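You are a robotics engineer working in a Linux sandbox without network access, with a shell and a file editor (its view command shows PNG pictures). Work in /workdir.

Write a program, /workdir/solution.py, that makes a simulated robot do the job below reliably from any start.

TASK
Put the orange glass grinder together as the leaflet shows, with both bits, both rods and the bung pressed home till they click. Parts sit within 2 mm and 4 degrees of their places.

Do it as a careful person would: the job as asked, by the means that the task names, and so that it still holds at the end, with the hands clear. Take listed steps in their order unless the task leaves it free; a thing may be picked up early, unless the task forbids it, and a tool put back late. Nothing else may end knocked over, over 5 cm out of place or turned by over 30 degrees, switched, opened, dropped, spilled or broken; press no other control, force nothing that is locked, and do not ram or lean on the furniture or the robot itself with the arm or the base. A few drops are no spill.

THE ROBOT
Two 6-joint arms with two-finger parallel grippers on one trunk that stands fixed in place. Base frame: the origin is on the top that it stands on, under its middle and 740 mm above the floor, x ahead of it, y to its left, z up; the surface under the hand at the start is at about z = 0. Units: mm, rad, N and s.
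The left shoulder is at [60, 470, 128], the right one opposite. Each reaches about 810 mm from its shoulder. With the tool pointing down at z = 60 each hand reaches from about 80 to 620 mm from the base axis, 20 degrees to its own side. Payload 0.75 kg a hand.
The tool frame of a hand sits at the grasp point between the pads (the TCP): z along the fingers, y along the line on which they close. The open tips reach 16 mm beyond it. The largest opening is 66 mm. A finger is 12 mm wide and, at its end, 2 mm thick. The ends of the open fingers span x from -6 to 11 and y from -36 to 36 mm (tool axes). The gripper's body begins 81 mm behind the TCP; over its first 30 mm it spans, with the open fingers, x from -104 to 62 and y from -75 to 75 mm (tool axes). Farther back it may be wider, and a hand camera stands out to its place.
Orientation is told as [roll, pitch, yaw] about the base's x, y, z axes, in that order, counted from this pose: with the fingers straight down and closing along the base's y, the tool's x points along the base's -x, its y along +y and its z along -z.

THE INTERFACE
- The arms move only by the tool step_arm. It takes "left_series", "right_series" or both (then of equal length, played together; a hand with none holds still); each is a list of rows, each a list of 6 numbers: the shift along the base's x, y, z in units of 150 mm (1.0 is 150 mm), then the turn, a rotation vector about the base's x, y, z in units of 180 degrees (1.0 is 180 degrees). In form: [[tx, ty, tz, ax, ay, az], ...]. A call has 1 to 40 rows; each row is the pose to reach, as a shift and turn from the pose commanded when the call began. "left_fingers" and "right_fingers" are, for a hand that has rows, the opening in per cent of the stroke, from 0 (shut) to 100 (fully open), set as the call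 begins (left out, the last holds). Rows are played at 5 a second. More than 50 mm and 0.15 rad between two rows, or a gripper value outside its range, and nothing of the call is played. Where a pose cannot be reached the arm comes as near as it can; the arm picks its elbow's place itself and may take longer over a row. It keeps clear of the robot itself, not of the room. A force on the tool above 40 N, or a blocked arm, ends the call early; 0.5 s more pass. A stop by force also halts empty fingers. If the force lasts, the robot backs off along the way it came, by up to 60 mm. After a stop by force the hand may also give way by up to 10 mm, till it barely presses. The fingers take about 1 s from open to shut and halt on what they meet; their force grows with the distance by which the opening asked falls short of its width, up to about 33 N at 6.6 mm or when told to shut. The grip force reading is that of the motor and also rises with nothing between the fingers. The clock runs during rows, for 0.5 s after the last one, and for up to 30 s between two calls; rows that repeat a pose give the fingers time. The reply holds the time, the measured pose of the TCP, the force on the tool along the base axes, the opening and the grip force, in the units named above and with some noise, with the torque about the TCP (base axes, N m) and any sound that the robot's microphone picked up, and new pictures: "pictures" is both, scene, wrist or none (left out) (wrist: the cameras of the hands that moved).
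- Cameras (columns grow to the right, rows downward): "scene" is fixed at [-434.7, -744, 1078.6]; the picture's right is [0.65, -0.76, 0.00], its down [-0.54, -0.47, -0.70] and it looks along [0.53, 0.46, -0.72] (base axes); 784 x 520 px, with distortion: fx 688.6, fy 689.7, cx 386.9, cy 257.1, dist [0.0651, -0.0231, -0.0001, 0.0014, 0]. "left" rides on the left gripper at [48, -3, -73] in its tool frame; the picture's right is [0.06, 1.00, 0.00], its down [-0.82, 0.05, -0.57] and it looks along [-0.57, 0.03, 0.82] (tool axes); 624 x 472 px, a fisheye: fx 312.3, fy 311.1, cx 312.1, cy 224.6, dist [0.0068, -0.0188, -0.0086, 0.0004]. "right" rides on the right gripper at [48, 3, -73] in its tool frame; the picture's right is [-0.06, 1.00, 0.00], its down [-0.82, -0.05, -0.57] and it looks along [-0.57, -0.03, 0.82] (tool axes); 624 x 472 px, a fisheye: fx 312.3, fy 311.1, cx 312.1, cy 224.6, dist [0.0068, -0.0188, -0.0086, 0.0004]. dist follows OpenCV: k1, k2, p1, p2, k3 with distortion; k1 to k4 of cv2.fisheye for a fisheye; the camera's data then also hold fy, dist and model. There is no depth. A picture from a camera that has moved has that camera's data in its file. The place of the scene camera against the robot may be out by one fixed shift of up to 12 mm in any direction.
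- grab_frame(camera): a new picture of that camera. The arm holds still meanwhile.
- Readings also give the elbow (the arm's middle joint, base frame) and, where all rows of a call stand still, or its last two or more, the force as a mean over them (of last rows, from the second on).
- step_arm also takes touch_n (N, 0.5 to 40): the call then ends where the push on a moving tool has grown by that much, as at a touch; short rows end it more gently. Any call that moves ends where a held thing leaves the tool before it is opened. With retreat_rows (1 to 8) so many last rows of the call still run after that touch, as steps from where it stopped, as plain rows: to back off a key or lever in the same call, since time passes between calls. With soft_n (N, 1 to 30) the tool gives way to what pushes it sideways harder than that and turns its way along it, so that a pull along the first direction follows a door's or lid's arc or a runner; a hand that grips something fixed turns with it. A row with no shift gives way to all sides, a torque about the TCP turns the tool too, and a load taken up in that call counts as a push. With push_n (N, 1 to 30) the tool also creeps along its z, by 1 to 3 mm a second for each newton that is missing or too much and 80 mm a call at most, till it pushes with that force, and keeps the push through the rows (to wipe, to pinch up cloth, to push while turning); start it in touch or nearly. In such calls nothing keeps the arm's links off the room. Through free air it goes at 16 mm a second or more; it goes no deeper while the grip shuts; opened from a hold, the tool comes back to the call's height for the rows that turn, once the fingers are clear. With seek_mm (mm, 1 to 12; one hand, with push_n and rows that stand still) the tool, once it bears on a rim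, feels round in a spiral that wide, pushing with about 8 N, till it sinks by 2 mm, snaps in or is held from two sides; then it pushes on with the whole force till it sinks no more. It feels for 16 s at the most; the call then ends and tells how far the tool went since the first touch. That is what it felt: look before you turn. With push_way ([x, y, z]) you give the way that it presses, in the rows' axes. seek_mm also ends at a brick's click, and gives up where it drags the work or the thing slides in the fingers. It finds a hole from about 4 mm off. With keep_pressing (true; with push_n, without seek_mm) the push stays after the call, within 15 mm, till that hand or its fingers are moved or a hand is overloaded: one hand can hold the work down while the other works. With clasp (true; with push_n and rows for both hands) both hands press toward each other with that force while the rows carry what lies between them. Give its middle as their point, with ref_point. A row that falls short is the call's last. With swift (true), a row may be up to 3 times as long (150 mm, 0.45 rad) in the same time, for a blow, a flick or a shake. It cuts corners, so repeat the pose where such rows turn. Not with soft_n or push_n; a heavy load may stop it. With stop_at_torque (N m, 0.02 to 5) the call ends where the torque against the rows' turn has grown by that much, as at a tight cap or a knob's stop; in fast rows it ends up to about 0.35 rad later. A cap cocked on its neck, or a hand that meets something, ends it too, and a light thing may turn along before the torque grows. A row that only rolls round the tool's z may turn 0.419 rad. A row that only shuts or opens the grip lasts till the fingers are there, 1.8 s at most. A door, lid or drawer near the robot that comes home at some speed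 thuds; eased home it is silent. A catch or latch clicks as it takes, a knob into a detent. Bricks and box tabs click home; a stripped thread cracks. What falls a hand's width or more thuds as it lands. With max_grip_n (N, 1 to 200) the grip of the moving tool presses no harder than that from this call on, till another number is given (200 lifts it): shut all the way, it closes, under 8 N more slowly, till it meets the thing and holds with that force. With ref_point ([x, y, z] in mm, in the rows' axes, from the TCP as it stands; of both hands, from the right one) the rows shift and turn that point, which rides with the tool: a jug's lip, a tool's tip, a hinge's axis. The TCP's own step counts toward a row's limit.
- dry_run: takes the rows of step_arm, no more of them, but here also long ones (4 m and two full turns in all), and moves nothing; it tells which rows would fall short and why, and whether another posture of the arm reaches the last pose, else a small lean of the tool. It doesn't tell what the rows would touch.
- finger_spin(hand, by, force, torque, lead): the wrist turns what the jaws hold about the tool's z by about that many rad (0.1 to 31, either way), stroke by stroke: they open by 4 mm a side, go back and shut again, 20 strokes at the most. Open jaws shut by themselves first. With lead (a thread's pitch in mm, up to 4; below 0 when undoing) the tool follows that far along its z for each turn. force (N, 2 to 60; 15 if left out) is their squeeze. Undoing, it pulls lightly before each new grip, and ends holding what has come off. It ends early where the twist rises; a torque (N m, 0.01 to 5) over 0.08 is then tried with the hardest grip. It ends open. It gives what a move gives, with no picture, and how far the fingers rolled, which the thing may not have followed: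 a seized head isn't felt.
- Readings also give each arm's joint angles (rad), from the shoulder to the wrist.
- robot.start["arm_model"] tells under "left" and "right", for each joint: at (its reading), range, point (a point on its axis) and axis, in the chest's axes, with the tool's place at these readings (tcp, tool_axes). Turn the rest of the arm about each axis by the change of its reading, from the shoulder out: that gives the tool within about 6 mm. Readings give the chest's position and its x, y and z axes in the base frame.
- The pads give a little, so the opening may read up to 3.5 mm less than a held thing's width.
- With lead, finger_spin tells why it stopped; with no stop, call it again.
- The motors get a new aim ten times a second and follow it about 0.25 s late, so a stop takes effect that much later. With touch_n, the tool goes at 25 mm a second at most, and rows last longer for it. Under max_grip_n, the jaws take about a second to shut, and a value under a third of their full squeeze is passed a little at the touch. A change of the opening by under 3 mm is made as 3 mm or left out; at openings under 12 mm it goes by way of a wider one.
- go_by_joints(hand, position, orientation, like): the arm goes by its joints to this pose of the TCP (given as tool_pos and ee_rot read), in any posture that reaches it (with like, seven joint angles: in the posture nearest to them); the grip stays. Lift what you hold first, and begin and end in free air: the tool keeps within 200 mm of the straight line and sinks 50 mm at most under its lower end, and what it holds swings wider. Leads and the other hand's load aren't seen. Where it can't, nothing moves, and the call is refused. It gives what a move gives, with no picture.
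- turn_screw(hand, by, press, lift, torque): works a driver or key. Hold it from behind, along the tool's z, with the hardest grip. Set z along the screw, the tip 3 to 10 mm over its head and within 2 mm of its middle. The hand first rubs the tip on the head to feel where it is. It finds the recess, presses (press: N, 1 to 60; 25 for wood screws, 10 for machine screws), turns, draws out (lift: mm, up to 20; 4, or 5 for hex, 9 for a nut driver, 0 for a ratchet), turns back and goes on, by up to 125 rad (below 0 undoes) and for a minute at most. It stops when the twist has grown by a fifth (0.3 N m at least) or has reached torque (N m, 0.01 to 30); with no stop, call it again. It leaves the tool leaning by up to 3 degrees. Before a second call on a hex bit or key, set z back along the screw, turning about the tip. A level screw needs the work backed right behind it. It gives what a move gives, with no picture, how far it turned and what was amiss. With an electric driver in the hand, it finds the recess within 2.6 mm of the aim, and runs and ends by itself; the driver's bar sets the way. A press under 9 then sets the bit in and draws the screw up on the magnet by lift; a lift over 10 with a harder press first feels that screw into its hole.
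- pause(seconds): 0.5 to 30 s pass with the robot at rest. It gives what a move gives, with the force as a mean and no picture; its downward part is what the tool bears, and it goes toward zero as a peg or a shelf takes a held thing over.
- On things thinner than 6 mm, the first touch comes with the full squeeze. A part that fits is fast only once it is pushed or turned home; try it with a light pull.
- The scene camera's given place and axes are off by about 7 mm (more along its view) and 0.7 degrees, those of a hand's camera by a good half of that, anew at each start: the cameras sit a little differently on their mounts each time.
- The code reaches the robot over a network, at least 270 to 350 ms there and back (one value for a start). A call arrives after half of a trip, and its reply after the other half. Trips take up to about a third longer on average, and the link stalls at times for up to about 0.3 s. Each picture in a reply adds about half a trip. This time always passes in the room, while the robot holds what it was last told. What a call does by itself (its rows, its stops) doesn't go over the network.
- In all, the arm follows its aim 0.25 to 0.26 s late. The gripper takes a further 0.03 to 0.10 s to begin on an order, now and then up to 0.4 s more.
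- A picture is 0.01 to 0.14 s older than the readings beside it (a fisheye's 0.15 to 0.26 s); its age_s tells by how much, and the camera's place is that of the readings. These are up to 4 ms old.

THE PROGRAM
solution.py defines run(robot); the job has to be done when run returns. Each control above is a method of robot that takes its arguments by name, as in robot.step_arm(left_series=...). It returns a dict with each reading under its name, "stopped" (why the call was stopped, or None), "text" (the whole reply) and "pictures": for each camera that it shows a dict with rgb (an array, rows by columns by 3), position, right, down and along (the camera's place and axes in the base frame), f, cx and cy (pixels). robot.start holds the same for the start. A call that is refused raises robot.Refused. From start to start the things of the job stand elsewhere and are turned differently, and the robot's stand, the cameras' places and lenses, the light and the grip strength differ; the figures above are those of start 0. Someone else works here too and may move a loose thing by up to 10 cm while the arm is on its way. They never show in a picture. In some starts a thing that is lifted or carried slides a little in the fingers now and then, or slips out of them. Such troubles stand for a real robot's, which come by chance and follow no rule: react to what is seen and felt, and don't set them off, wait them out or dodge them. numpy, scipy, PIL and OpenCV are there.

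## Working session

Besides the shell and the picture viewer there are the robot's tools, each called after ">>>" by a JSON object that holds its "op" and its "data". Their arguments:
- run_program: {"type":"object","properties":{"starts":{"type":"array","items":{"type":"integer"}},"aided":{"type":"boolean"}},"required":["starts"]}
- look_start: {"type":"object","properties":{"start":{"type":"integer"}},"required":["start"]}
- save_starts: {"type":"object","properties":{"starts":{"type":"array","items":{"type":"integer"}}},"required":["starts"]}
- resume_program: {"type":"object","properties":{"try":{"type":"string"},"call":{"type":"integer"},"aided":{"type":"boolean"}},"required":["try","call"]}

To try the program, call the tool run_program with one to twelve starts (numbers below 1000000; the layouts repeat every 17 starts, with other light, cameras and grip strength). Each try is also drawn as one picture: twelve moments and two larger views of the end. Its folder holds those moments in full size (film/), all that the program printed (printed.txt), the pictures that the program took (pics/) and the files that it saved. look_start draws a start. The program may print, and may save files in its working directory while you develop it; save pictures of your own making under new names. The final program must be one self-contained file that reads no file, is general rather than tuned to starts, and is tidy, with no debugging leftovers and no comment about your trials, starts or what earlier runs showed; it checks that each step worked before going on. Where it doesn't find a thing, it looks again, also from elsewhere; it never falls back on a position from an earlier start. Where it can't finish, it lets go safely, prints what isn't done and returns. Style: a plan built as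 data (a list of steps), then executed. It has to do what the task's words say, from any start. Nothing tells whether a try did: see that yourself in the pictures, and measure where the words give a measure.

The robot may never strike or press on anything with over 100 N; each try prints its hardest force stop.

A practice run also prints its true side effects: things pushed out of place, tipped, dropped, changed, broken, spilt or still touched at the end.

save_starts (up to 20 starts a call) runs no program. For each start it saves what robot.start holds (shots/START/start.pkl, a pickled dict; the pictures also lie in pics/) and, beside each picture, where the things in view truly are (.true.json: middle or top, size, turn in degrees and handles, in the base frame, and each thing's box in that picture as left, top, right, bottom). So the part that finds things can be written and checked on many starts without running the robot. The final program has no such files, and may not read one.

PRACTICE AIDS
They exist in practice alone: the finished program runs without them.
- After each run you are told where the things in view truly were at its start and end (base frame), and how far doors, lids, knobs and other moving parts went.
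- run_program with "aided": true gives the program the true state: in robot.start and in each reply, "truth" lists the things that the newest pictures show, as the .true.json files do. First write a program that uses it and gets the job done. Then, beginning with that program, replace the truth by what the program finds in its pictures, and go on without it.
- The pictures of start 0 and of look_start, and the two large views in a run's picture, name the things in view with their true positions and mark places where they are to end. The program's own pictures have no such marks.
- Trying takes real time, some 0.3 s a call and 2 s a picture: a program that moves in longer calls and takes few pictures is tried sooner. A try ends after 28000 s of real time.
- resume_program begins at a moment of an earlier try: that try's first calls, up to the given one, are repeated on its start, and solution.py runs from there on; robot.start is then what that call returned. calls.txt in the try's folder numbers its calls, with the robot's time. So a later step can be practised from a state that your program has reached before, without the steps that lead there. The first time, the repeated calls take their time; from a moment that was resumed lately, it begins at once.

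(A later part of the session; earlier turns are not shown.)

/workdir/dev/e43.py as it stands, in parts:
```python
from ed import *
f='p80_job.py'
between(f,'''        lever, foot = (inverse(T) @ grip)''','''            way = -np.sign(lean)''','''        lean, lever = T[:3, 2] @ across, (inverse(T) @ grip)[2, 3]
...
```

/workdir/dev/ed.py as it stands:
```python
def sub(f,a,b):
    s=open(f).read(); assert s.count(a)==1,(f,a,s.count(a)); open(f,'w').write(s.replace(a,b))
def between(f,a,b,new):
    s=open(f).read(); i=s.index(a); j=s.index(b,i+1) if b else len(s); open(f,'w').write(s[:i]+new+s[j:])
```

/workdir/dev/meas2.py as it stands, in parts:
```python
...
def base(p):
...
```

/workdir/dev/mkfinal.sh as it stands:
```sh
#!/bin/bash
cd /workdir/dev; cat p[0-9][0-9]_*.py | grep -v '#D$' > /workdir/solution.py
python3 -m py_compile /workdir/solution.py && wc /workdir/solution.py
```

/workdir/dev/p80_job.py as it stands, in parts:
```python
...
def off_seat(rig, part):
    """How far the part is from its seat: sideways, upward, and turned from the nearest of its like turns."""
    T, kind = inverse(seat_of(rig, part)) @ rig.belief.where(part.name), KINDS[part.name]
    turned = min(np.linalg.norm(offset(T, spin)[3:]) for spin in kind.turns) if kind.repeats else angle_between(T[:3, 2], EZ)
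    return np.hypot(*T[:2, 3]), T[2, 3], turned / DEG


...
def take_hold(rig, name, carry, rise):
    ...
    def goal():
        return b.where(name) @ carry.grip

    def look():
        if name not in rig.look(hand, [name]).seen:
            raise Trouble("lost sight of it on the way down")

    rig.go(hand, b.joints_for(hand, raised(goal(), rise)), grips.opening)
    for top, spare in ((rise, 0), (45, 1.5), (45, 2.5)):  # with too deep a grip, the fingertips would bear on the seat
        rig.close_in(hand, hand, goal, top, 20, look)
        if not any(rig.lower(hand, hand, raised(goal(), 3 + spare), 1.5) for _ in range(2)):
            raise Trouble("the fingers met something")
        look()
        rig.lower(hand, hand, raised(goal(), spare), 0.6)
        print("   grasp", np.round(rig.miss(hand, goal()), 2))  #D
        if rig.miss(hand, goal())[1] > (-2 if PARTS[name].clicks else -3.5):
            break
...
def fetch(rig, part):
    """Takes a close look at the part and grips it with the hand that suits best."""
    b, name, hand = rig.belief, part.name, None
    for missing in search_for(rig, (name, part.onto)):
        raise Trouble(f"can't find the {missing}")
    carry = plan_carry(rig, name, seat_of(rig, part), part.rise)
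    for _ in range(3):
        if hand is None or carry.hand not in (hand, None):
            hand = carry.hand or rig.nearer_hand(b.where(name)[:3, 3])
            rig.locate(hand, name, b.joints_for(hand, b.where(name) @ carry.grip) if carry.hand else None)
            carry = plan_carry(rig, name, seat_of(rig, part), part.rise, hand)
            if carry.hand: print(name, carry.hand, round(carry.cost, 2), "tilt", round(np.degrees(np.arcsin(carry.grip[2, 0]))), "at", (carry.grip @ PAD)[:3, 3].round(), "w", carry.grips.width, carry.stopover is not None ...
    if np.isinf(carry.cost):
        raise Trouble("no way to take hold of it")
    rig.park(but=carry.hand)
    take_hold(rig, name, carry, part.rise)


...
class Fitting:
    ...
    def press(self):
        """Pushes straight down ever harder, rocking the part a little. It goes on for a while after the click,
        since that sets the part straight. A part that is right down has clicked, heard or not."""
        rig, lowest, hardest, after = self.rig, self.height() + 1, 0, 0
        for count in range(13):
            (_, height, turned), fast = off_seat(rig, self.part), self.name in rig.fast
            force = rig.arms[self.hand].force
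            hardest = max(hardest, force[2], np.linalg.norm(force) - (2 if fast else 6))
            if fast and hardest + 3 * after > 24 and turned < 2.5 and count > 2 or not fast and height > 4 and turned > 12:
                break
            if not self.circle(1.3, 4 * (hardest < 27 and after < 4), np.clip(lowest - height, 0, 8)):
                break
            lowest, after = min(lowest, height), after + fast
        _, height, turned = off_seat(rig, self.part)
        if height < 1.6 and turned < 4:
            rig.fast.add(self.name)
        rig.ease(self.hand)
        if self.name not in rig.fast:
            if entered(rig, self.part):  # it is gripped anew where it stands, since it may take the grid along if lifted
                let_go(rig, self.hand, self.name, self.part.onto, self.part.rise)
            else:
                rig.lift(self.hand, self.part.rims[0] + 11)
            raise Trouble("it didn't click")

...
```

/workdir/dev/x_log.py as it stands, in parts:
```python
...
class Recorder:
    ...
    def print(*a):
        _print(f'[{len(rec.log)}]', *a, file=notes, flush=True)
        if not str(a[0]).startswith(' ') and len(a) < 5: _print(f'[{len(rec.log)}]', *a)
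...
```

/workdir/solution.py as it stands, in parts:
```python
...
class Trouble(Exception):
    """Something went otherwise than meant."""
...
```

```bash
cd /workdir/dev; python3 - <<'E'
from ed import *
f='p80_job.py'
sub(f,'((rise, 0), (45, 1.5), (45, 2.5))','((rise, 0), (45, 1), (45, 1.5))')
sub(f,'''            if np.isinf(carry.cost):
                raise Trouble("no way to put it down")
''','''            if np.isinf(carry.cost):
                tries = 0
                raise Trouble("no way to put it down")
''')
sub(f,'''            (_, height, turned), fast = off_seat(rig, self.part), self.name in rig.fast
''','''            (sideways, height, turned), fast = off_seat(rig, self.part), self.name in rig.fast
''')
sub(f,'''            if fast and hardest + 3 * after > 24 and turned < 2.5 and count > 2 or not fast and height > 4 and turned > 12:
                break
''','''            if fast and hardest + 3 * after > 24 and turned < 2.5 and count > 2:
                break
            if not fast and height > 4 and (turned > 12 or sideways > 4):
                break
''')
E
./mkfinal.sh; awk 'length>125' ../solution.py; grep -n "print(" ../solution.py; grep -n "truth\|open(\|pickle\|#D" ../solution.py; python3 -m pyflakes ../solution.py 2>&1 | head; sed -n 1,40p ../solution.py; cp ../solution.py final046.py
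```

```text
  2333  15060 118347 /workdir/solution.py
2201:    print(f"{part.name}: {trouble}")
2291:            print(f"clearing away: {trouble}")
2304:            print(f"looking round: {trouble}")
2333:    print("not done: " + ", ".join(missing) if missing else "the grinder is put together")
python3.13: No module named pyflakes
"""Puts the orange glass grinder together: pan, grid, bung, sponge, both bits, both rods and the shield.

The things are found in the pictures of the hand cameras, by fitting their known shapes. One filter keeps
track of the things and of the errors of the arms and cameras, so that a hand or the part in it can be
steered by sight. Each part is fetched, lined up over its seat, lowered by feel, pressed till it clicks
where it is a push fit, and then looked at. The steps stand in PLAN, at the end of the file.

Units are mm, rad and N unless degrees are named; a pose is a 4 x 4 matrix, in the base frame if no other is named.
"""

import collections
import contextlib
import functools
import itertools
import re

import cv2
import numpy as np
from scipy.ndimage import gaussian_filter1d
from scipy.spatial.transform import Rotation

DEG = np.pi / 180
EX, EY, EZ = np.eye(3)
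HANDS = ("left", "right")


# ------------------------------------------------------------------ geometry

def turn(vector):
    """Rotation matrix of a rotation vector."""
    return cv2.Rodrigues(np.asarray(vector, float))[0]


def frame(position=(0, 0, 0), rotation=None):
    T = np.eye(4)
    T[:3, 3] = position
    if rotation is not None:
        T[:3, :3] = rotation
    return T
```

>>> {"op": "run_program", "data": {"starts": [300,301,302,303,304,305,306,307,308,309,310,311], "aided": false}}

```text
start 300: the program ran to its end; ended at 1197 s after 672 calls; force stops 0; side effects: none; picture: runs/046_start300/film.png
truly, at the start (base frame, mm): grinder motor base middle [230.0, 59.0, 63.0], turned 155.0 degrees; grinder water pan middle [237.0, 284.0, 13.0], turned -175.0 degrees; grinder work grid middle [80.0, -262.0, 12.0], turned 60.0 degrees; wick sponge middle [484.0, -18.0, 23.0], turned -121.0 degrees; splash shield middle [427.0, 433.0, 69.0], turned -70.0 degrees; large grinding bit middle [407.0, -297.0, 11.0], turned 97.0 degrees; small grinding bit middle [126.0, -129.0, 15.0], turned 147.0 degrees; filler bung middle [407.0, -68.0, 10.0], turned -131.0 degrees; shield rod middle [469.0, 321.0, 42.0], turned -70.0 degrees; shield rod middle [486.0, 274.0, 42.0], turned -70.0 degrees; draining stand middle [455.0, 358.0, 16.0], turned -70.0 degrees; grinder leaflet middle [654.0, -133.0, 133.0], turned -90.0 degrees
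truly, at the end (base frame, mm): grinder motor base middle [230.0, 59.0, 63.0], turned 155.0 degrees; grinder water pan middle [236.0, 72.0, 85.0], turned 155.0 degrees; grinder work grid middle [235.0, 72.0, 103.0], turned 155.0 degrees; wick sponge middle [220.0, 38.0, 99.0], turned 155.0 degrees; splash shield middle [197.0, -12.0, 133.0], turned -25.0 degrees; large grinding bit middle [228.0, 54.0, 105.0], turned -139.0 degrees; small grinding bit middle [228.0, 54.0, 131.0], turned 143.0 degrees; filler bung middle [220.0, 123.0, 101.0], turned -115.0 degrees; shield rod middle [251.0, -37.0, 96.0], turned -161.0 degrees; shield rod middle [143.0, 13.0, 96.0], turned -146.0 degrees; draining stand middle [453.0, 359.0, 16.0], turned -70.0 degrees
large bit: lost sight of it on the way down
the grinder is put together

start 301: the program ran to its end; ended at 1084 s after 597 calls; force stops 0; side effects: none; picture: runs/046_start301/film.png
truly, at the start (base frame, mm): grinder motor base middle [173.0, 2.0, 63.0], turned -91.0 degrees; grinder water pan middle [88.0, 250.0, 13.0], turned 98.0 degrees; grinder work grid middle [225.0, -198.0, 12.0], turned -45.0 degrees; wick sponge middle [38.0, -117.0, 23.0], turned 122.0 degrees; splash shield middle [339.0, 214.0, 69.0], turned -95.0 degrees; large grinding bit middle [70.0, -274.0, 11.0], turned 7.0 degrees; small grinding bit middle [384.0, -351.0, 15.0], turned -146.0 degrees; filler bung middle [235.0, 355.0, 10.0], turned 10.0 degrees; shield rod middle [329.0, 95.0, 42.0], turned -95.0 degrees; shield rod middle [325.0, 45.0, 42.0], turned -95.0 degrees; draining stand middle [332.0, 135.0, 16.0], turned -95.0 degrees; grinder leaflet middle [537.0, -109.0, 133.0], turned -96.0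 degrees
truly, at the end (base frame, mm): grinder motor base middle [173.0, 2.0, 63.0], turned -91.0 degrees; grinder water pan middle [158.0, 2.0, 85.0], turned -91.0 degrees; grinder work grid middle [157.0, 2.0, 103.0], turned -91.0 degrees; wick sponge middle [195.0, 1.0, 99.0], turned -91.0 degrees; splash shield middle [250.0, 1.0, 133.0], turned -91.0 degrees; large grinding bit middle [178.0, 2.0, 105.0], turned -157.0 degrees; small grinding bit middle [178.0, 2.0, 131.0], turned -154.0 degrees; filler bung middle [117.0, -34.0, 101.0], turned -10.0 degrees; shield rod middle [252.0, 60.0, 96.0], turned -78.0 degrees; shield rod middle [249.0, -60.0, 96.0], turned -92.0 degrees
the grinder is put together

start 302: the program ran to its end; ended at 1303 s after 673 calls; force stops 0; side effects: none; picture: runs/046_start302/film.png
truly, at the start (base frame, mm): grinder motor base middle [177.0, 54.0, 63.0], turned -85.0 degrees; grinder water pan middle [-28.0, 287.0, 13.0], turned -95.0 degrees; grinder work grid middle [226.0, -200.0, 12.0], turned -133.0 degrees; wick sponge middle [48.0, -170.0, 23.0], turned -157.0 degrees; splash shield middle [285.0, 459.0, 69.0], turned -87.0 degrees; large grinding bit middle [269.0, -374.0, 11.0], turned 51.0 degrees; small grinding bit middle [-7.0, -254.0, 15.0], turned 35.0 degrees; filler bung middle [218.0, 232.0, 10.0], turned 175.0 degrees; shield rod middle [291.0, 339.0, 42.0], turned -87.0 degrees; shield rod middle [294.0, 289.0, 42.0], turned -87.0 degrees; draining stand middle [289.0, 379.0, 16.0], turned -87.0 degrees; grinder leaflet middle [480.0, 11.0, 133.0], turned -90.0 degrees
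truly, at the end (base frame, mm): grinder motor base middle [177.0, 54.0, 63.0], turned -85.0 degrees; grinder water pan middle [162.0, 53.0, 85.0], turned -85.0 degrees; grinder work grid middle [162.0, 53.0, 103.0], turned -85.0 degrees; wick sponge middle [199.0, 57.0, 99.0], turned 95.0 degrees; splash shield middle [255.0, 60.0, 133.0], turned -85.0 degrees; large grinding bit middle [182.0, 54.0, 105.0], turned 73.0 degrees; small grinding bit middle [182.0, 54.0, 131.0], turned 1.0 degrees; filler bung middle [126.0, 14.0, 101.0], turned 46.0 degrees; shield rod middle [250.0, 121.0, 96.0], turned -153.0 degrees; shield rod middle [260.0, 1.0, 96.0], turned -169.0 degrees; draining stand middle [286.0, 382.0, 16.0], turned -87.0 degrees
the grinder is put together

start 303: the program ran to its end; ended at 1311 s after 802 calls; force stops 0; side effects: none; picture: runs/046_start303/film.png
truly, at the start (base frame, mm): grinder motor base middle [282.0, 36.0, 63.0], turned -100.0 degrees; grinder water pan middle [99.0, 258.0, 13.0], turned 132.0 degrees; grinder work grid middle [255.0, -193.0, 12.0], turned -78.0 degrees; wick sponge middle [420.0, -314.0, 23.0], turned -176.0 degrees; splash shield middle [351.0, 408.0, 69.0], turned -92.0 degrees; large grinding bit middle [42.0, -126.0, 11.0], turned -40.0 degrees; small grinding bit middle [336.0, -371.0, 15.0], turned -47.0 degrees; filler bung middle [429.0, 410.0, 10.0], turned 86.0 degrees; shield rod middle [347.0, 288.0, 42.0], turned -92.0 degrees; shield rod middle [345.0, 238.0, 42.0], turned -92.0 degrees; draining stand middle [348.0, 328.0, 16.0], turned -92.0 degrees; grinder leaflet middle [558.0, -28.0, 133.0], turned -88.0 degrees
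truly, at the end (base frame, mm): grinder motor base middle [282.0, 35.0, 63.0], turned -100.0 degrees; grinder water pan middle [268.0, 39.0, 85.0], turned -100.0 degrees; grinder work grid middle [268.0, 39.0, 103.0], turned -100.0 degrees; wick sponge middle [305.0, 33.0, 99.0], turned -100.0 degrees; splash shield middle [359.0, 23.0, 133.0], turned -100.0 degrees; large grinding bit middle [287.0, 35.0, 105.0], turned 103.0 degrees; small grinding bit middle [287.0, 35.0, 131.0], turned -110.0 degrees; filler bung middle [223.0, 10.0, 101.0], turned 150.0 degrees; shield rod middle [369.0, 81.0, 96.0], turned -145.0 degrees; shield rod middle [348.0, -37.0, 96.0], turned -131.0 degrees; draining stand middle [345.0, 330.0, 16.0], turned -92.0 degrees
small bit: it didn't go in
the grinder is put together

start 304: the program ran to its end; ended at 1367 s after 787 calls; force stops 0; side effects: none; picture: runs/046_start304/film.png
truly, at the start (base frame, mm): grinder motor base middle [206.0, 21.0, 63.0], turned -169.0 degrees; grinder water pan middle [194.0, 285.0, 13.0], turned -14.0 degrees; grinder work grid middle [292.0, -180.0, 12.0], turned 92.0 degrees; wick sponge middle [235.0, -320.0, 23.0], turned 25.0 degrees; splash shield middle [391.0, 321.0, 69.0], turned -89.0 degrees; large grinding bit middle [407.0, -142.0, 11.0], turned 40.0 degrees; small grinding bit middle [311.0, -295.0, 15.0], turned 125.0 degrees; filler bung middle [356.0, 128.0, 10.0], turned 138.0 degrees; shield rod middle [393.0, 201.0, 42.0], turned -89.0 degrees; shield rod middle [395.0, 151.0, 42.0], turned -89.0 degrees; grinder leaflet middle [552.0, -31.0, 133.0], turned -86.0 degrees; draining stand middle [393.0, 241.0, 16.0], turned -89.0 degrees
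truly, at the end (base frame, mm): grinder motor base middle [206.0, 23.0, 63.0], turned -170.0 degrees; grinder water pan middle [203.0, 38.0, 85.0], turned -170.0 degrees; grinder work grid middle [203.0, 39.0, 103.0], turned -169.0 degrees; wick sponge middle [210.0, 1.0, 99.0], turned 11.0 degrees; splash shield middle [220.0, -53.0, 133.0], turned -170.0 degrees; large grinding bit middle [207.0, 18.0, 105.0], turned 98.0 degrees; small grinding bit middle [207.0, 19.0, 131.0], turned 167.0 degrees; filler bung middle [161.0, 71.0, 101.0], turned -170.0 degrees; shield rod middle [279.0, -43.0, 96.0], turned -154.0 degrees; shield rod middle [161.0, -64.0, 96.0], turned -94.0 degrees; draining stand middle [389.0, 244.0, 16.0], turned -89.0 degrees
the grinder is put together

start 305: the program ran to its end; ended at 1595 s after 883 calls; force stops 0; side effects: none; picture: runs/046_start305/film.png
truly, at the start (base frame, mm): grinder motor base middle [210.0, -46.0, 63.0], turned -86.0 degrees; grinder water pan middle [68.0, 167.0, 13.0], turned 51.0 degrees; grinder work grid middle [361.0, -231.0, 12.0], turned 97.0 degrees; wick sponge middle [171.0, -342.0, 23.0], turned 57.0 degrees; splash shield middle [311.0, 338.0, 69.0], turned -83.0 degrees; large grinding bit middle [116.0, -202.0, 11.0], turned 89.0 degrees; small grinding bit middle [112.0, -329.0, 15.0], turned 137.0 degrees; filler bung middle [394.0, 41.0, 10.0], turned 101.0 degrees; shield rod middle [327.0, 219.0, 42.0], turned -83.0 degrees; shield rod middle [333.0, 169.0, 42.0], turned -83.0 degrees; grinder leaflet middle [547.0, -155.0, 133.0], turned -89.0 degrees; draining stand middle [322.0, 259.0, 16.0], turned -83.0 degrees
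truly, at the end (base frame, mm): grinder motor base middle [210.0, -46.0, 63.0], turned -86.0 degrees; grinder water pan middle [194.0, -46.0, 85.0], turned -86.0 degrees; grinder work grid middle [195.0, -46.0, 103.0], turned -86.0 degrees; wick sponge middle [232.0, -43.0, 99.0], turned -86.0 degrees; splash shield middle [288.0, -40.0, 133.0], turned -86.0 degrees; large grinding bit middle [215.0, -45.0, 105.0], turned 71.0 degrees; small grinding bit middle [215.0, -45.0, 131.0], turned -130.0 degrees; filler bung middle [157.0, -85.0, 101.0], turned 127.0 degrees; shield rod middle [284.0, 20.0, 96.0], turned -146.0 degrees; shield rod middle [292.0, -100.0, 96.0], turned -165.0 degrees; draining stand middle [318.0, 263.0, 16.0], turned -83.0 degrees
pan: lost sight of it on the way down
sponge: it didn't go in
sponge: it didn't go in
the grinder is put together

start 306: the program ran to its end; ended at 1245 s after 715 calls; force stops 0; side effects: none; picture: runs/046_start306/film.png
truly, at the start (base frame, mm): grinder motor base middle [259.0, -94.0, 63.0], turned -96.0 degrees; grinder water pan middle [176.0, 179.0, 13.0], turned 2.0 degrees; grinder work grid middle [166.0, -284.0, 12.0], turned 79.0 degrees; wick sponge middle [285.0, -490.0, 23.0], turned 141.0 degrees; splash shield middle [429.0, 251.0, 69.0], turned -90.0 degrees; large grinding bit middle [225.0, -410.0, 11.0], turned 141.0 degrees; small grinding bit middle [273.0, -271.0, 15.0], turned -64.0 degrees; filler bung middle [366.0, -235.0, 10.0], turned -137.0 degrees; shield rod middle [430.0, 131.0, 42.0], turned -90.0 degrees; shield rod middle [430.0, 81.0, 42.0], turned -90.0 degrees; draining stand middle [429.0, 171.0, 16.0], turned -90.0 degrees; grinder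 leaflet middle [548.0, -292.0, 133.0], turned -95.0 degrees
truly, at the end (base frame, mm): grinder motor base middle [260.0, -94.0, 63.0], turned -95.0 degrees; grinder water pan middle [245.0, -92.0, 85.0], turned -95.0 degrees; grinder work grid middle [245.0, -92.0, 103.0], turned -95.0 degrees; wick sponge middle [282.0, -95.0, 99.0], turned 85.0 degrees; splash shield middle [337.0, -101.0, 133.0], turned -95.0 degrees; large grinding bit middle [265.0, -94.0, 105.0], turned -163.0 degrees; small grinding bit middle [265.0, -94.0, 131.0], turned -110.0 degrees; filler bung middle [201.0, -124.0, 101.0], turned -96.0 degrees; shield rod middle [343.0, -41.0, 96.0], turned -126.0 degrees; shield rod middle [332.0, -161.0, 96.0], turned -111.0 degrees; grinder leaflet middle [548.0, -292.0, 133.0], turned -95.0 degrees
the grinder is put together

start 307: the program ran to its end; ended at 1292 s after 768 calls; force stops 0; side effects: none; picture: runs/046_start307/film.png
truly, at the start (base frame, mm): grinder motor base middle [244.0, -48.0, 63.0], turned -155.0 degrees; grinder water pan middle [117.0, 228.0, 13.0], turned -27.0 degrees; grinder work grid middle [111.0, -276.0, 12.0], turned 76.0 degrees; wick sponge middle [277.0, -201.0, 23.0], turned 143.0 degrees; splash shield middle [352.0, 343.0, 69.0], turned -71.0 degrees; large grinding bit middle [274.0, -390.0, 11.0], turned -95.0 degrees; small grinding bit middle [387.0, -225.0, 15.0], turned -29.0 degrees; filler bung middle [397.0, -46.0, 10.0], turned 143.0 degrees; shield rod middle [391.0, 229.0, 42.0], turned -71.0 degrees; shield rod middle [407.0, 182.0, 42.0], turned -71.0 degrees; draining stand middle [378.0, 267.0, 16.0], turned -71.0 degrees; grinder leaflet middle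 [569.0, -228.0, 133.0], turned -78.0 degrees
truly, at the end (base frame, mm): grinder motor base middle [244.0, -48.0, 63.0], turned -155.0 degrees; grinder water pan middle [238.0, -34.0, 85.0], turned -156.0 degrees; grinder work grid middle [237.0, -35.0, 103.0], turned -156.0 degrees; wick sponge middle [253.0, -69.0, 99.0], turned -156.0 degrees; splash shield middle [276.0, -119.0, 133.0], turned -155.0 degrees; large grinding bit middle [246.0, -52.0, 105.0], turned -179.0 degrees; small grinding bit middle [246.0, -52.0, 131.0], turned 50.0 degrees; filler bung middle [188.0, -14.0, 101.0], turned 112.0 degrees; shield rod middle [331.0, -94.0, 96.0], turned -167.0 degrees; shield rod middle [222.0, -144.0, 96.0], turned -126.0 degrees; draining stand middle [376.0, 268.0, 16.0], turned -72.0 degrees; grinder leaflet middle [569.0, -228.0, 133.0], turned -78.0 degrees
the grinder is put together

start 308: the program ran to its end; ended at 1146 s after 669 calls; force stops 0; side effects: none; picture: runs/046_start308/film.png
truly, at the start (base frame, mm): grinder motor base middle [194.0, -38.0, 63.0], turned -91.0 degrees; grinder water pan middle [144.0, 277.0, 13.0], turned -91.0 degrees; grinder work grid middle [139.0, -283.0, 12.0], turned -20.0 degrees; wick sponge middle [283.0, -161.0, 23.0], turned -172.0 degrees; splash shield middle [343.0, 319.0, 69.0], turned -84.0 degrees; large grinding bit middle [381.0, -130.0, 11.0], turned -25.0 degrees; small grinding bit middle [313.0, -421.0, 15.0], turned 36.0 degrees; filler bung middle [99.0, 83.0, 10.0], turned 7.0 degrees; shield rod middle [356.0, 200.0, 42.0], turned -84.0 degrees; shield rod middle [361.0, 150.0, 42.0], turned -84.0 degrees; grinder leaflet middle [550.0, -119.0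, 133.0], turned -93.0 degrees; draining stand middle [352.0, 239.0, 16.0], turned -84.0 degrees
truly, at the end (base frame, mm): grinder motor base middle [194.0, -37.0, 63.0], turned -91.0 degrees; grinder water pan middle [179.0, -37.0, 85.0], turned -91.0 degrees; grinder work grid middle [179.0, -37.0, 103.0], turned -91.0 degrees; wick sponge middle [217.0, -37.0, 99.0], turned 89.0 degrees; splash shield middle [272.0, -38.0, 133.0], turned -91.0 degrees; large grinding bit middle [199.0, -38.0, 105.0], turned -69.0 degrees; small grinding bit middle [199.0, -38.0, 131.0], turned 34.0 degrees; filler bung middle [139.0, -72.0, 101.0], turned -33.0 degrees; shield rod middle [273.0, 21.0, 96.0], turned -151.0 degrees; shield rod middle [271.0, -99.0, 96.0], turned -169.0 degrees; draining stand middle [349.0, 241.0, 16.0], turned -84.0 degrees
the grinder is put together

start 309: the program ran to its end; ended at 1353 s after 718 calls; force stops 0; side effects: none; picture: runs/046_start309/film.png
truly, at the start (base frame, mm): grinder motor base middle [171.0, -6.0, 63.0], turned 173.0 degrees; grinder water pan middle [208.0, 193.0, 13.0], turned 90.0 degrees; grinder work grid middle [258.0, -251.0, 12.0], turned -114.0 degrees; wick sponge middle [63.0, -240.0, 23.0], turned -165.0 degrees; splash shield middle [390.0, 317.0, 69.0], turned -91.0 degrees; large grinding bit middle [206.0, -418.0, 11.0], turned 91.0 degrees; small grinding bit middle [135.0, -176.0, 15.0], turned 34.0 degrees; filler bung middle [436.0, 185.0, 11.0], turned 87.0 degrees; shield rod middle [389.0, 197.0, 42.0], turned -91.0 degrees; shield rod middle [389.0, 147.0, 42.0], turned -91.0 degrees; draining stand middle [389.0, 237.0, 16.0], turned -91.0 degrees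; grinder leaflet middle [519.0, -232.0, 133.0], turned -91.0 degrees
truly, at the end (base frame, mm): grinder motor base middle [171.0, -6.0, 63.0], turned 173.0 degrees; grinder water pan middle [173.0, 9.0, 85.0], turned 173.0 degrees; grinder work grid middle [174.0, 10.0, 103.0], turned 173.0 degrees; wick sponge middle [169.0, -27.0, 99.0], turned 173.0 degrees; splash shield middle [161.0, -82.0, 133.0], turned 173.0 degrees; large grinding bit middle [171.0, -11.0, 105.0], turned 151.0 degrees; small grinding bit middle [170.0, -11.0, 131.0], turned 44.0 degrees; filler bung middle [143.0, 54.0, 101.0], turned -132.0 degrees; shield rod middle [221.0, -91.0, 96.0], turned -157.0 degrees; shield rod middle [102.0, -75.0, 96.0], turned 158.0 degrees; grinder leaflet middle [519.0, -232.0, 133.0], turned -91.0 degrees; draining stand middle [385.0, 239.0, 16.0], turned -91.0 degrees
the grinder is put together

start 310: the program ran to its end; ended at 1329 s after 775 calls; force stops 0; side effects: none; picture: runs/046_start310/film.png
truly, at the start (base frame, mm): grinder motor base middle [315.0, -50.0, 63.0], turned -90.0 degrees; grinder water pan middle [148.0, 245.0, 13.0], turned 124.0 degrees; grinder work grid middle [56.0, -153.0, 12.0], turned 39.0 degrees; wick sponge middle [305.0, -191.0, 23.0], turned -154.0 degrees; splash shield middle [499.0, 311.0, 69.0], turned -75.0 degrees; large grinding bit middle [437.0, -308.0, 11.0], turned 71.0 degrees; small grinding bit middle [234.0, -249.0, 15.0], turned -123.0 degrees; filler bung middle [229.0, 74.0, 10.0], turned -65.0 degrees; shield rod middle [529.0, 195.0, 42.0], turned -75.0 degrees; shield rod middle [541.0, 146.0, 42.0], turned -75.0 degrees; draining stand middle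 [519.0, 233.0, 16.0], turned -75.0 degrees; grinder leaflet middle [597.0, -214.0, 133.0], turned -93.0 degrees
truly, at the end (base frame, mm): grinder motor base middle [315.0, -50.0, 63.0], turned -90.0 degrees; grinder water pan middle [301.0, -51.0, 85.0], turned -90.0 degrees; grinder work grid middle [300.0, -51.0, 103.0], turned -90.0 degrees; wick sponge middle [338.0, -52.0, 99.0], turned -90.0 degrees; splash shield middle [393.0, -51.0, 133.0], turned -90.0 degrees; large grinding bit middle [320.0, -50.0, 105.0], turned 23.0 degrees; small grinding bit middle [320.0, -50.0, 131.0], turned 172.0 degrees; filler bung middle [260.0, -87.0, 101.0], turned -60.0 degrees; shield rod middle [393.0, 10.0, 96.0], turned -150.0 degrees; shield rod middle [393.0, -110.0, 96.0], turned -180.0 degrees
sponge: it didn't go in
the grinder is put together

start 311: the program ran to its end; ended at 1106 s after 622 calls; force stops 0; side effects: none; picture: runs/046_start311/film.png
truly, at the start (base frame, mm): grinder motor base middle [191.0, -59.0, 63.0], turned -79.0 degrees; grinder water pan middle [137.0, 271.0, 13.0], turned -174.0 degrees; grinder work grid middle [199.0, -271.0, 12.0], turned -76.0 degrees; wick sponge middle [350.0, -232.0, 23.0], turned 84.0 degrees; splash shield middle [381.0, 346.0, 69.0], turned -109.0 degrees; large grinding bit middle [174.0, -392.0, 11.0], turned -74.0 degrees; small grinding bit middle [321.0, -285.0, 15.0], turned 98.0 degrees; filler bung middle [123.0, 90.0, 10.0], turned -45.0 degrees; shield rod middle [341.0, 233.0, 42.0], turned -109.0 degrees; shield rod middle [324.0, 185.0, 42.0], turned -109.0 degrees; draining stand middle [354.0, 270.0, 16.0], turned -109.0 degrees; grinder leaflet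 middle [517.0, -269.0, 133.0], turned -97.0 degrees
truly, at the end (base frame, mm): grinder motor base middle [191.0, -59.0, 63.0], turned -79.0 degrees; grinder water pan middle [176.0, -61.0, 85.0], turned -79.0 degrees; grinder work grid middle [176.0, -61.0, 103.0], turned -79.0 degrees; wick sponge middle [214.0, -54.0, 99.0], turned -79.0 degrees; splash shield middle [268.0, -43.0, 133.0], turned -79.0 degrees; large grinding bit middle [196.0, -58.0, 105.0], turned 121.0 degrees; small grinding bit middle [196.0, -58.0, 131.0], turned 71.0 degrees; filler bung middle [144.0, -104.0, 101.0], turned -12.0 degrees; shield rod middle [257.0, 15.0, 96.0], turned -154.0 degrees; shield rod middle [279.0, -103.0, 96.0], turned 178.0 degrees; draining stand middle [351.0, 272.0, 16.0], turned -110.0 degrees; grinder leaflet middle [517.0, -269.0, 133.0], turned -97.0 degrees
the grinder is put together
```

```bash
cd /workdir/dev; ls ../runs/046_start300 ../runs/046_start300/film; ls ../runs/046_start300/pics | tail -4; cat an_xy.py; cat > an_final.py <<'E'
import numpy as np
# base(x,y,yaw), pan, grid, sponge, shield (x,y,yaw), large, small, bung, rod, rod (x,y)
D={
300:[(230,59,155),(236,72,155),(235,72,155),(220,38,155),(197,-12,-25),(228,54),(228,54),(220,123),(251,-37),(143,13)],
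301:[(173,2,-91),(158,2,-91),(157,2,-91),(195,1,-91),(250,1,-91),(178,2),(178,2),(117,-34),(252,60),(249,-60)],
302:[(177,54,-85),(162,53,-85),(162,53,-85),(199,57,95),(255,60,-85),(182,54),(182,54),(126,14),(250,121),(260,1)],
303:[(282,35,-100),(268,39,-100),(268,39,-100),(305,33,-100),(359,23,-100),(287,35),(287,35),(223,10),(369,81),(348,-37)],
304:[(206,23,-170),(203,38,-170),(203,39,-169),(210,1,11),(220,-53,-170),(207,18),(207,19),(161,71),(279,-43),(161,-64)],
305:[(210,-46,-86),(194,-46,-86),(195,-46,-86),(232,-43,-86),(288,-40,-86),(215,-45),(215,-45),(157,-85),(284,20),(292,-100)],
306:[(260,-94,-95),(245,-92,-95),(245,-92,-95),(282,-95,85),(337,-101,-95),(265,-94),(265,-94),(201,-124),(343,-41),(332,-161)],
307:[(244,-48,-155),(238,-34,-156),(237,-35,-156),(253,-69,-156),(276,-119,-155),(246,-52),(246,-52),(188,-14),(331,-94),(222,-144)],
308:[(194,-37,-91),(179,-37,-91),(179,-37,-91),(217,-37,89),(272,-38,-91),(199,-38),(199,-38),(139,-72),(273,21),(271,-99)],
309:[(171,-6,173),(173,9,173),(174,10,173),(169,-27,173),(161,-82,173),(171,-11),(170,-11),(143,54),(221,-91),(102,-75)],
310:[(315,-50,-90),(301,-51,-90),(300,-51,-90),(338,-52,-90),(393,-51,-90),(320,-50),(320,-50),(260,-87),(393,10),(393,-110)],
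311:[(191,-59,-79),(176,-61,-79),(176,-61,-79),(214,-54,-79),(268,-43,-79),(196,-58),(196,-58),(144,-104),(257,15),(279,-103)]}
N=np.array([(0,-15),(0,-15),(0,22.5),(0,78),(0,5),(0,5),(36,-55),(-60,78),(60,78)],float)
names='pan grid sponge shield large small bung rod rod'.split()
for s,d in D.items():
    P=np.array([p[:2] for p in d],float); M=np.vstack([[0,0],N])
    fix=[0,5,6,8,9]   # the base and what is fixed to it give its pose more finely than the rounded figures
    A,B=M[fix]-M[fix].mean(0),P[fix]-P[fix].mean(0)
    a=np.arctan2((A[:,0]*B[:,1]-A[:,1]*B[:,0]).sum(),(A*B).sum()); R=np.array([[np.cos(a),-np.sin(a)],[np.sin(a),np.cos(a)]])
    e=(P-P[fix].mean(0))@R+M[fix].mean(0)-M
    print(s,f'{np.degrees(a):.1f}/{d[0][2]}',' '.join(f'{n} {np.hypot(*v):.1f}' for n,v in zip(names,e[1:])),'turn',[int((p[2]-d[0][2]+90)%180-90) for p in d[1:5]])
E
python an_final.py
```

```text
../runs/046_start300:
calls.txt
film
film.png
pics
printed.txt
solution.py

../runs/046_start300/film:
00_0s.png
01_60s.png
02_102s.png
03_146s.png
04_208s.png
05_303s.png
06_379s.png
07_526s.png
08_732s.png
09_913s.png
10_1068s.png
11_1197s.png
723_left.json
723_left.png
726_left.json
726_left.png
"""an_xy.py RUNPREFIX... : true end offsets from the nominal places on the base"""
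from core import *
import glob,sys
NOM={'pan':(0,-15),'grid':(0,-15),'bung':(36,-55),'sponge':(0,22.5),'large bit':(0,5),'small bit':(0,5),'shield':(0,78)}
for d in sorted(sum((glob.glob(f'/workdir/runs/{p}*') for p in sys.argv[1:]),[])):
    L=pickle.load(open(d+'/log.pkl','rb'))
    end=[r['truth'] for n,k,r in L['log'] if r.get('truth')][-1]; tr={TRUE.get(t['name'],t['name']):t for t in end}
    if 'base' not in tr: continue
    base=tr['base']; out=[]
    for n,p in NOM.items():
        if n in tr:
            c=turn(-EZ*base['yaw']*DEG)@(np.array(tr[n]['centre'])-base['centre'])
            out.append(f"{n[:5]} {c[0]-p[0]:4.1f},{c[1]-p[1]:4.1f}"+(f"/{(tr[n]['yaw']-base['yaw']+90)%180-90:.0f}" if n in('pan','grid','sponge') else ''))
    print(d[14:],' '.join(out))
300 155.0/155 pan 0.4 grid 1.4 sponge 0.6 shield 0.1 large 0.2 small 0.2 bung 0.9 rod 0.6 rod 0.4 turn [0, 0, 0, 0]
301 -91.5/-91 pan 0.5 grid 0.9 sponge 0.6 shield 1.2 large 0.2 small 0.2 bung 1.5 rod 0.3 rod 0.2 turn [0, 0, 0, 0]
302 -85.0/-85 pan 0.5 grid 0.5 sponge 1.3 shield 0.8 large 0.3 small 0.3 bung 1.0 rod 0.7 rod 0.1 turn [0, 0, 0, 0]
303 -100.1/-100 pan 1.2 grid 1.2 sponge 1.6 shield 1.1 large 0.3 small 0.3 bung 1.6 rod 0.2 rod 0.2 turn [0, 0, 0, 0]
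304 -169.8/-170 pan 0.5 grid 1.1 sponge 0.2 shield 0.5 large 0.4 small 0.6 bung 0.1 rod 0.1 rod 0.2 turn [0, 1, 1, 0]
305 -86.0/-86 pan 1.2 grid 0.5 sponge 1.1 shield 0.2 large 0.2 small 0.2 bung 0.7 rod 0.4 rod 0.0 turn [0, 0, 0, 0]
306 -95.3/-95 pan 0.3 grid 0.3 sponge 0.9 shield 0.6 large 0.2 small 0.2 bung 1.0 rod 0.3 rod 0.3 turn [0, 0, 0, 0]
307 -155.4/-155 pan 0.3 grid 1.1 sponge 0.8 shield 0.5 large 0.4 small 0.4 bung 1.3 rod 0.2 rod 0.3 turn [-1, -1, -1, 0]
308 -91.0/-91 pan 0.4 grid 0.4 sponge 1.1 shield 1.0 large 0.3 small 0.3 bung 0.9 rod 0.0 rod 0.1 turn [0, 0, 0, 0]
309 172.6/173 pan 0.2 grid 1.3 sponge 1.3 shield 1.3 large 0.4 small 0.6 bung 0.8 rod 0.3 rod 0.6 turn [0, 0, 0, 0]
310 -90.0/-90 pan 1.4 grid 1.0 sponge 2.1 shield 1.0 large 0.0 small 0.0 bung 1.0 rod 0.0 rod 0.0 turn [0, 0, 0, 0]
311 -79.2/-79 pan 0.8 grid 0.8 sponge 0.9 shield 1.2 large 0.2 small 0.2 bung 0.5 rod 0.5 rod 0.2 turn [0, 0, 0, 0]
```

View /workdir/runs/046_start303/film.png

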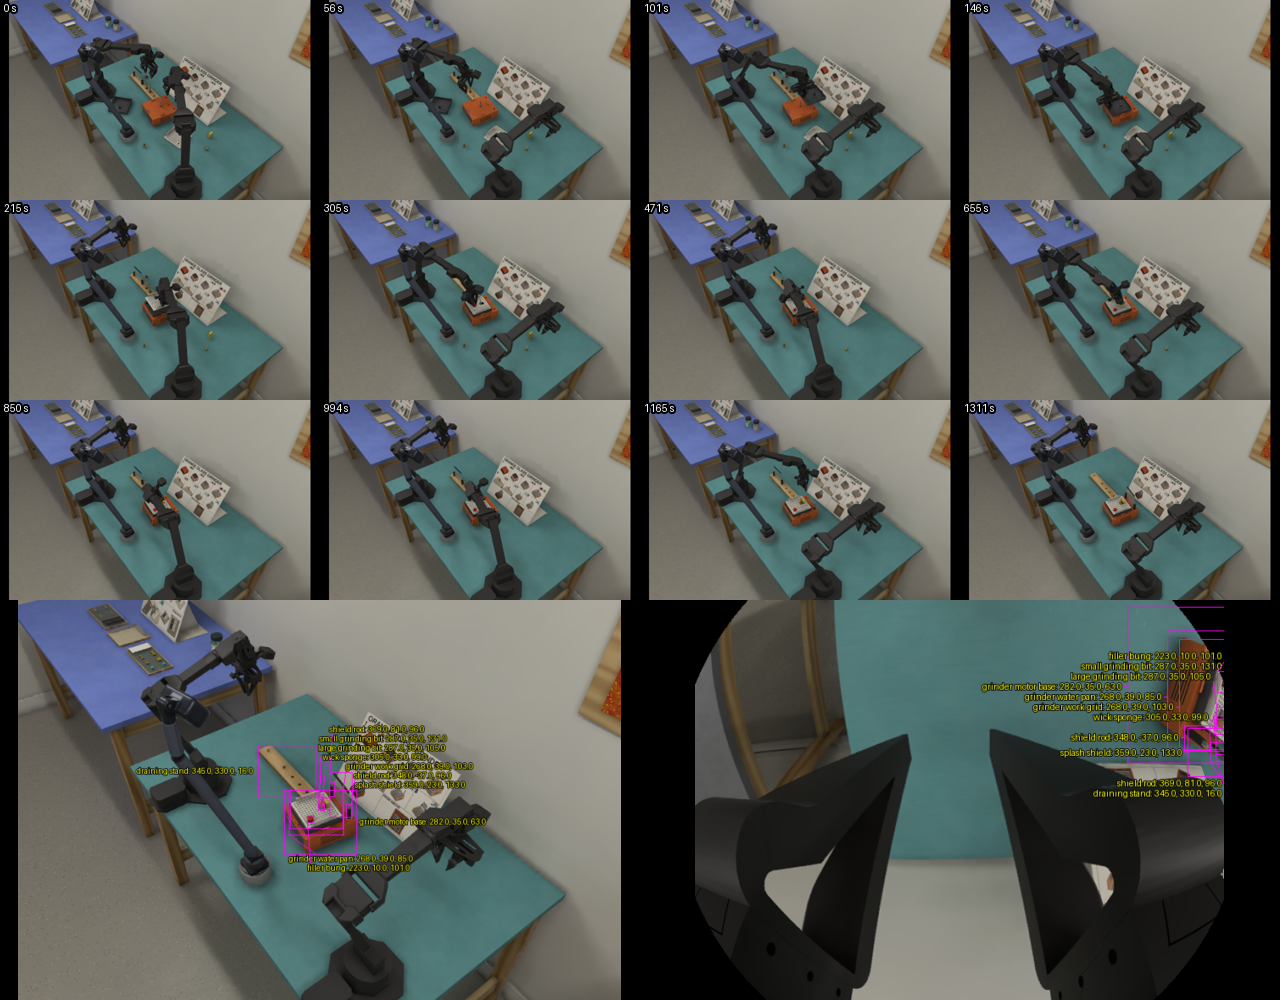

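```bash
cd /workdir/dev; export OMP_NUM_THREADS=1; cat sv.py; python sv.py 042_start213 336 348 2>&1 | tail -3; for s in 300 301 302 303 304 305 306 307 308 309 310 311; do echo -n "$s: "; grep -c "snap\|click" ../runs/046_start$s/calls.txt; done; head -5 ../runs/046_start310/calls.txt | cut -c1-250
```

```text
"""sv.py RUN FIRST LAST [scale] : contact sheet of the looks between two call numbers"""
from core import *
import sys
L=pickle.load(open(f'/workdir/runs/{sys.argv[1]}/log.pkl','rb')); a,b=int(sys.argv[2]),int(sys.argv[3]); sc=float(sys.argv[4]) if len(sys.argv)>4 else 1
ims=[]
for v in L['views']:
    if a<=v['call']<=b:
        im=cv2.imdecode(L['log'][v['call']-1][2]['pictures'][v['hand']]['rgb'],1)[:,:,::-1]
        im=cv2.resize(cv2.convertScaleAbs(im,alpha=1.4),None,fx=sc,fy=sc,interpolation=cv2.INTER_CUBIC if sc>1 else cv2.INTER_AREA)
        for n in v['notes']:
            if n['px'] is not None:
                for p,m in zip(n['px'],n['merit']):
                    q=(p+.5)*sc-.5; cv2.circle(im,(int(q[0]*8),int(q[1]*8)),int(5+2*sc),((0,255,0) if n['ok'] else (0,255,255)) if m>.3 else (255,0,255),-1,cv2.LINE_AA,3)
        cv2.putText(im,str(v['call']),(5,22),0,.7,(255,255,255),2)
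        if len(sys.argv)>5: im=im[:int(330*sc),int(112*sc):int(512*sc)]; cv2.putText(im,str(v['call']),(5,22),0,.7,(255,255,255),2)
        ims.append(im)
        print(v['call'],v['hand'][0],*[f"{n['name']}{'' if n['ok'] else '!!'} {n['score']:.2f} {n['agreement']:.2f} s{n['support']:.0f} x{n['surprise']:.0f} |" for n in v['notes']])
cv2.imwrite('/workdir/tmp/a.png',grid_(ims,max(1,min(len(ims),int(1950/ims[0].shape[1])))))
336 r stand 0.67 1.00 s54 x1 | base 0.75 0.88 s87 x1 | grid 0.88 0.89 s264 x0 | sponge 0.69 0.92 s41 x0 |
346 r stand 0.70 0.96 s54 x1 | base 0.69 0.85 s89 x0 | grid 0.86 0.88 s257 x1 | sponge 0.60 0.78 s29 x3 |
348 r stand 0.64 1.00 s59 x1 | base 0.75 0.90 s108 x2 | grid 0.89 0.83 s263 x14 | sponge 0.72 0.97 s43 x4 |
300: 0
301: 0
302: 0
303: 0
304: 0
305: 0
306: 0
307: 0
308: 0
309: 0
310: 0
311: 0
1 1.3 s go_by_joints
2 5.5 s step_arm
3 6.6 s go_by_joints
4 10.9 s step_arm
5 14.1 s step_arm
```

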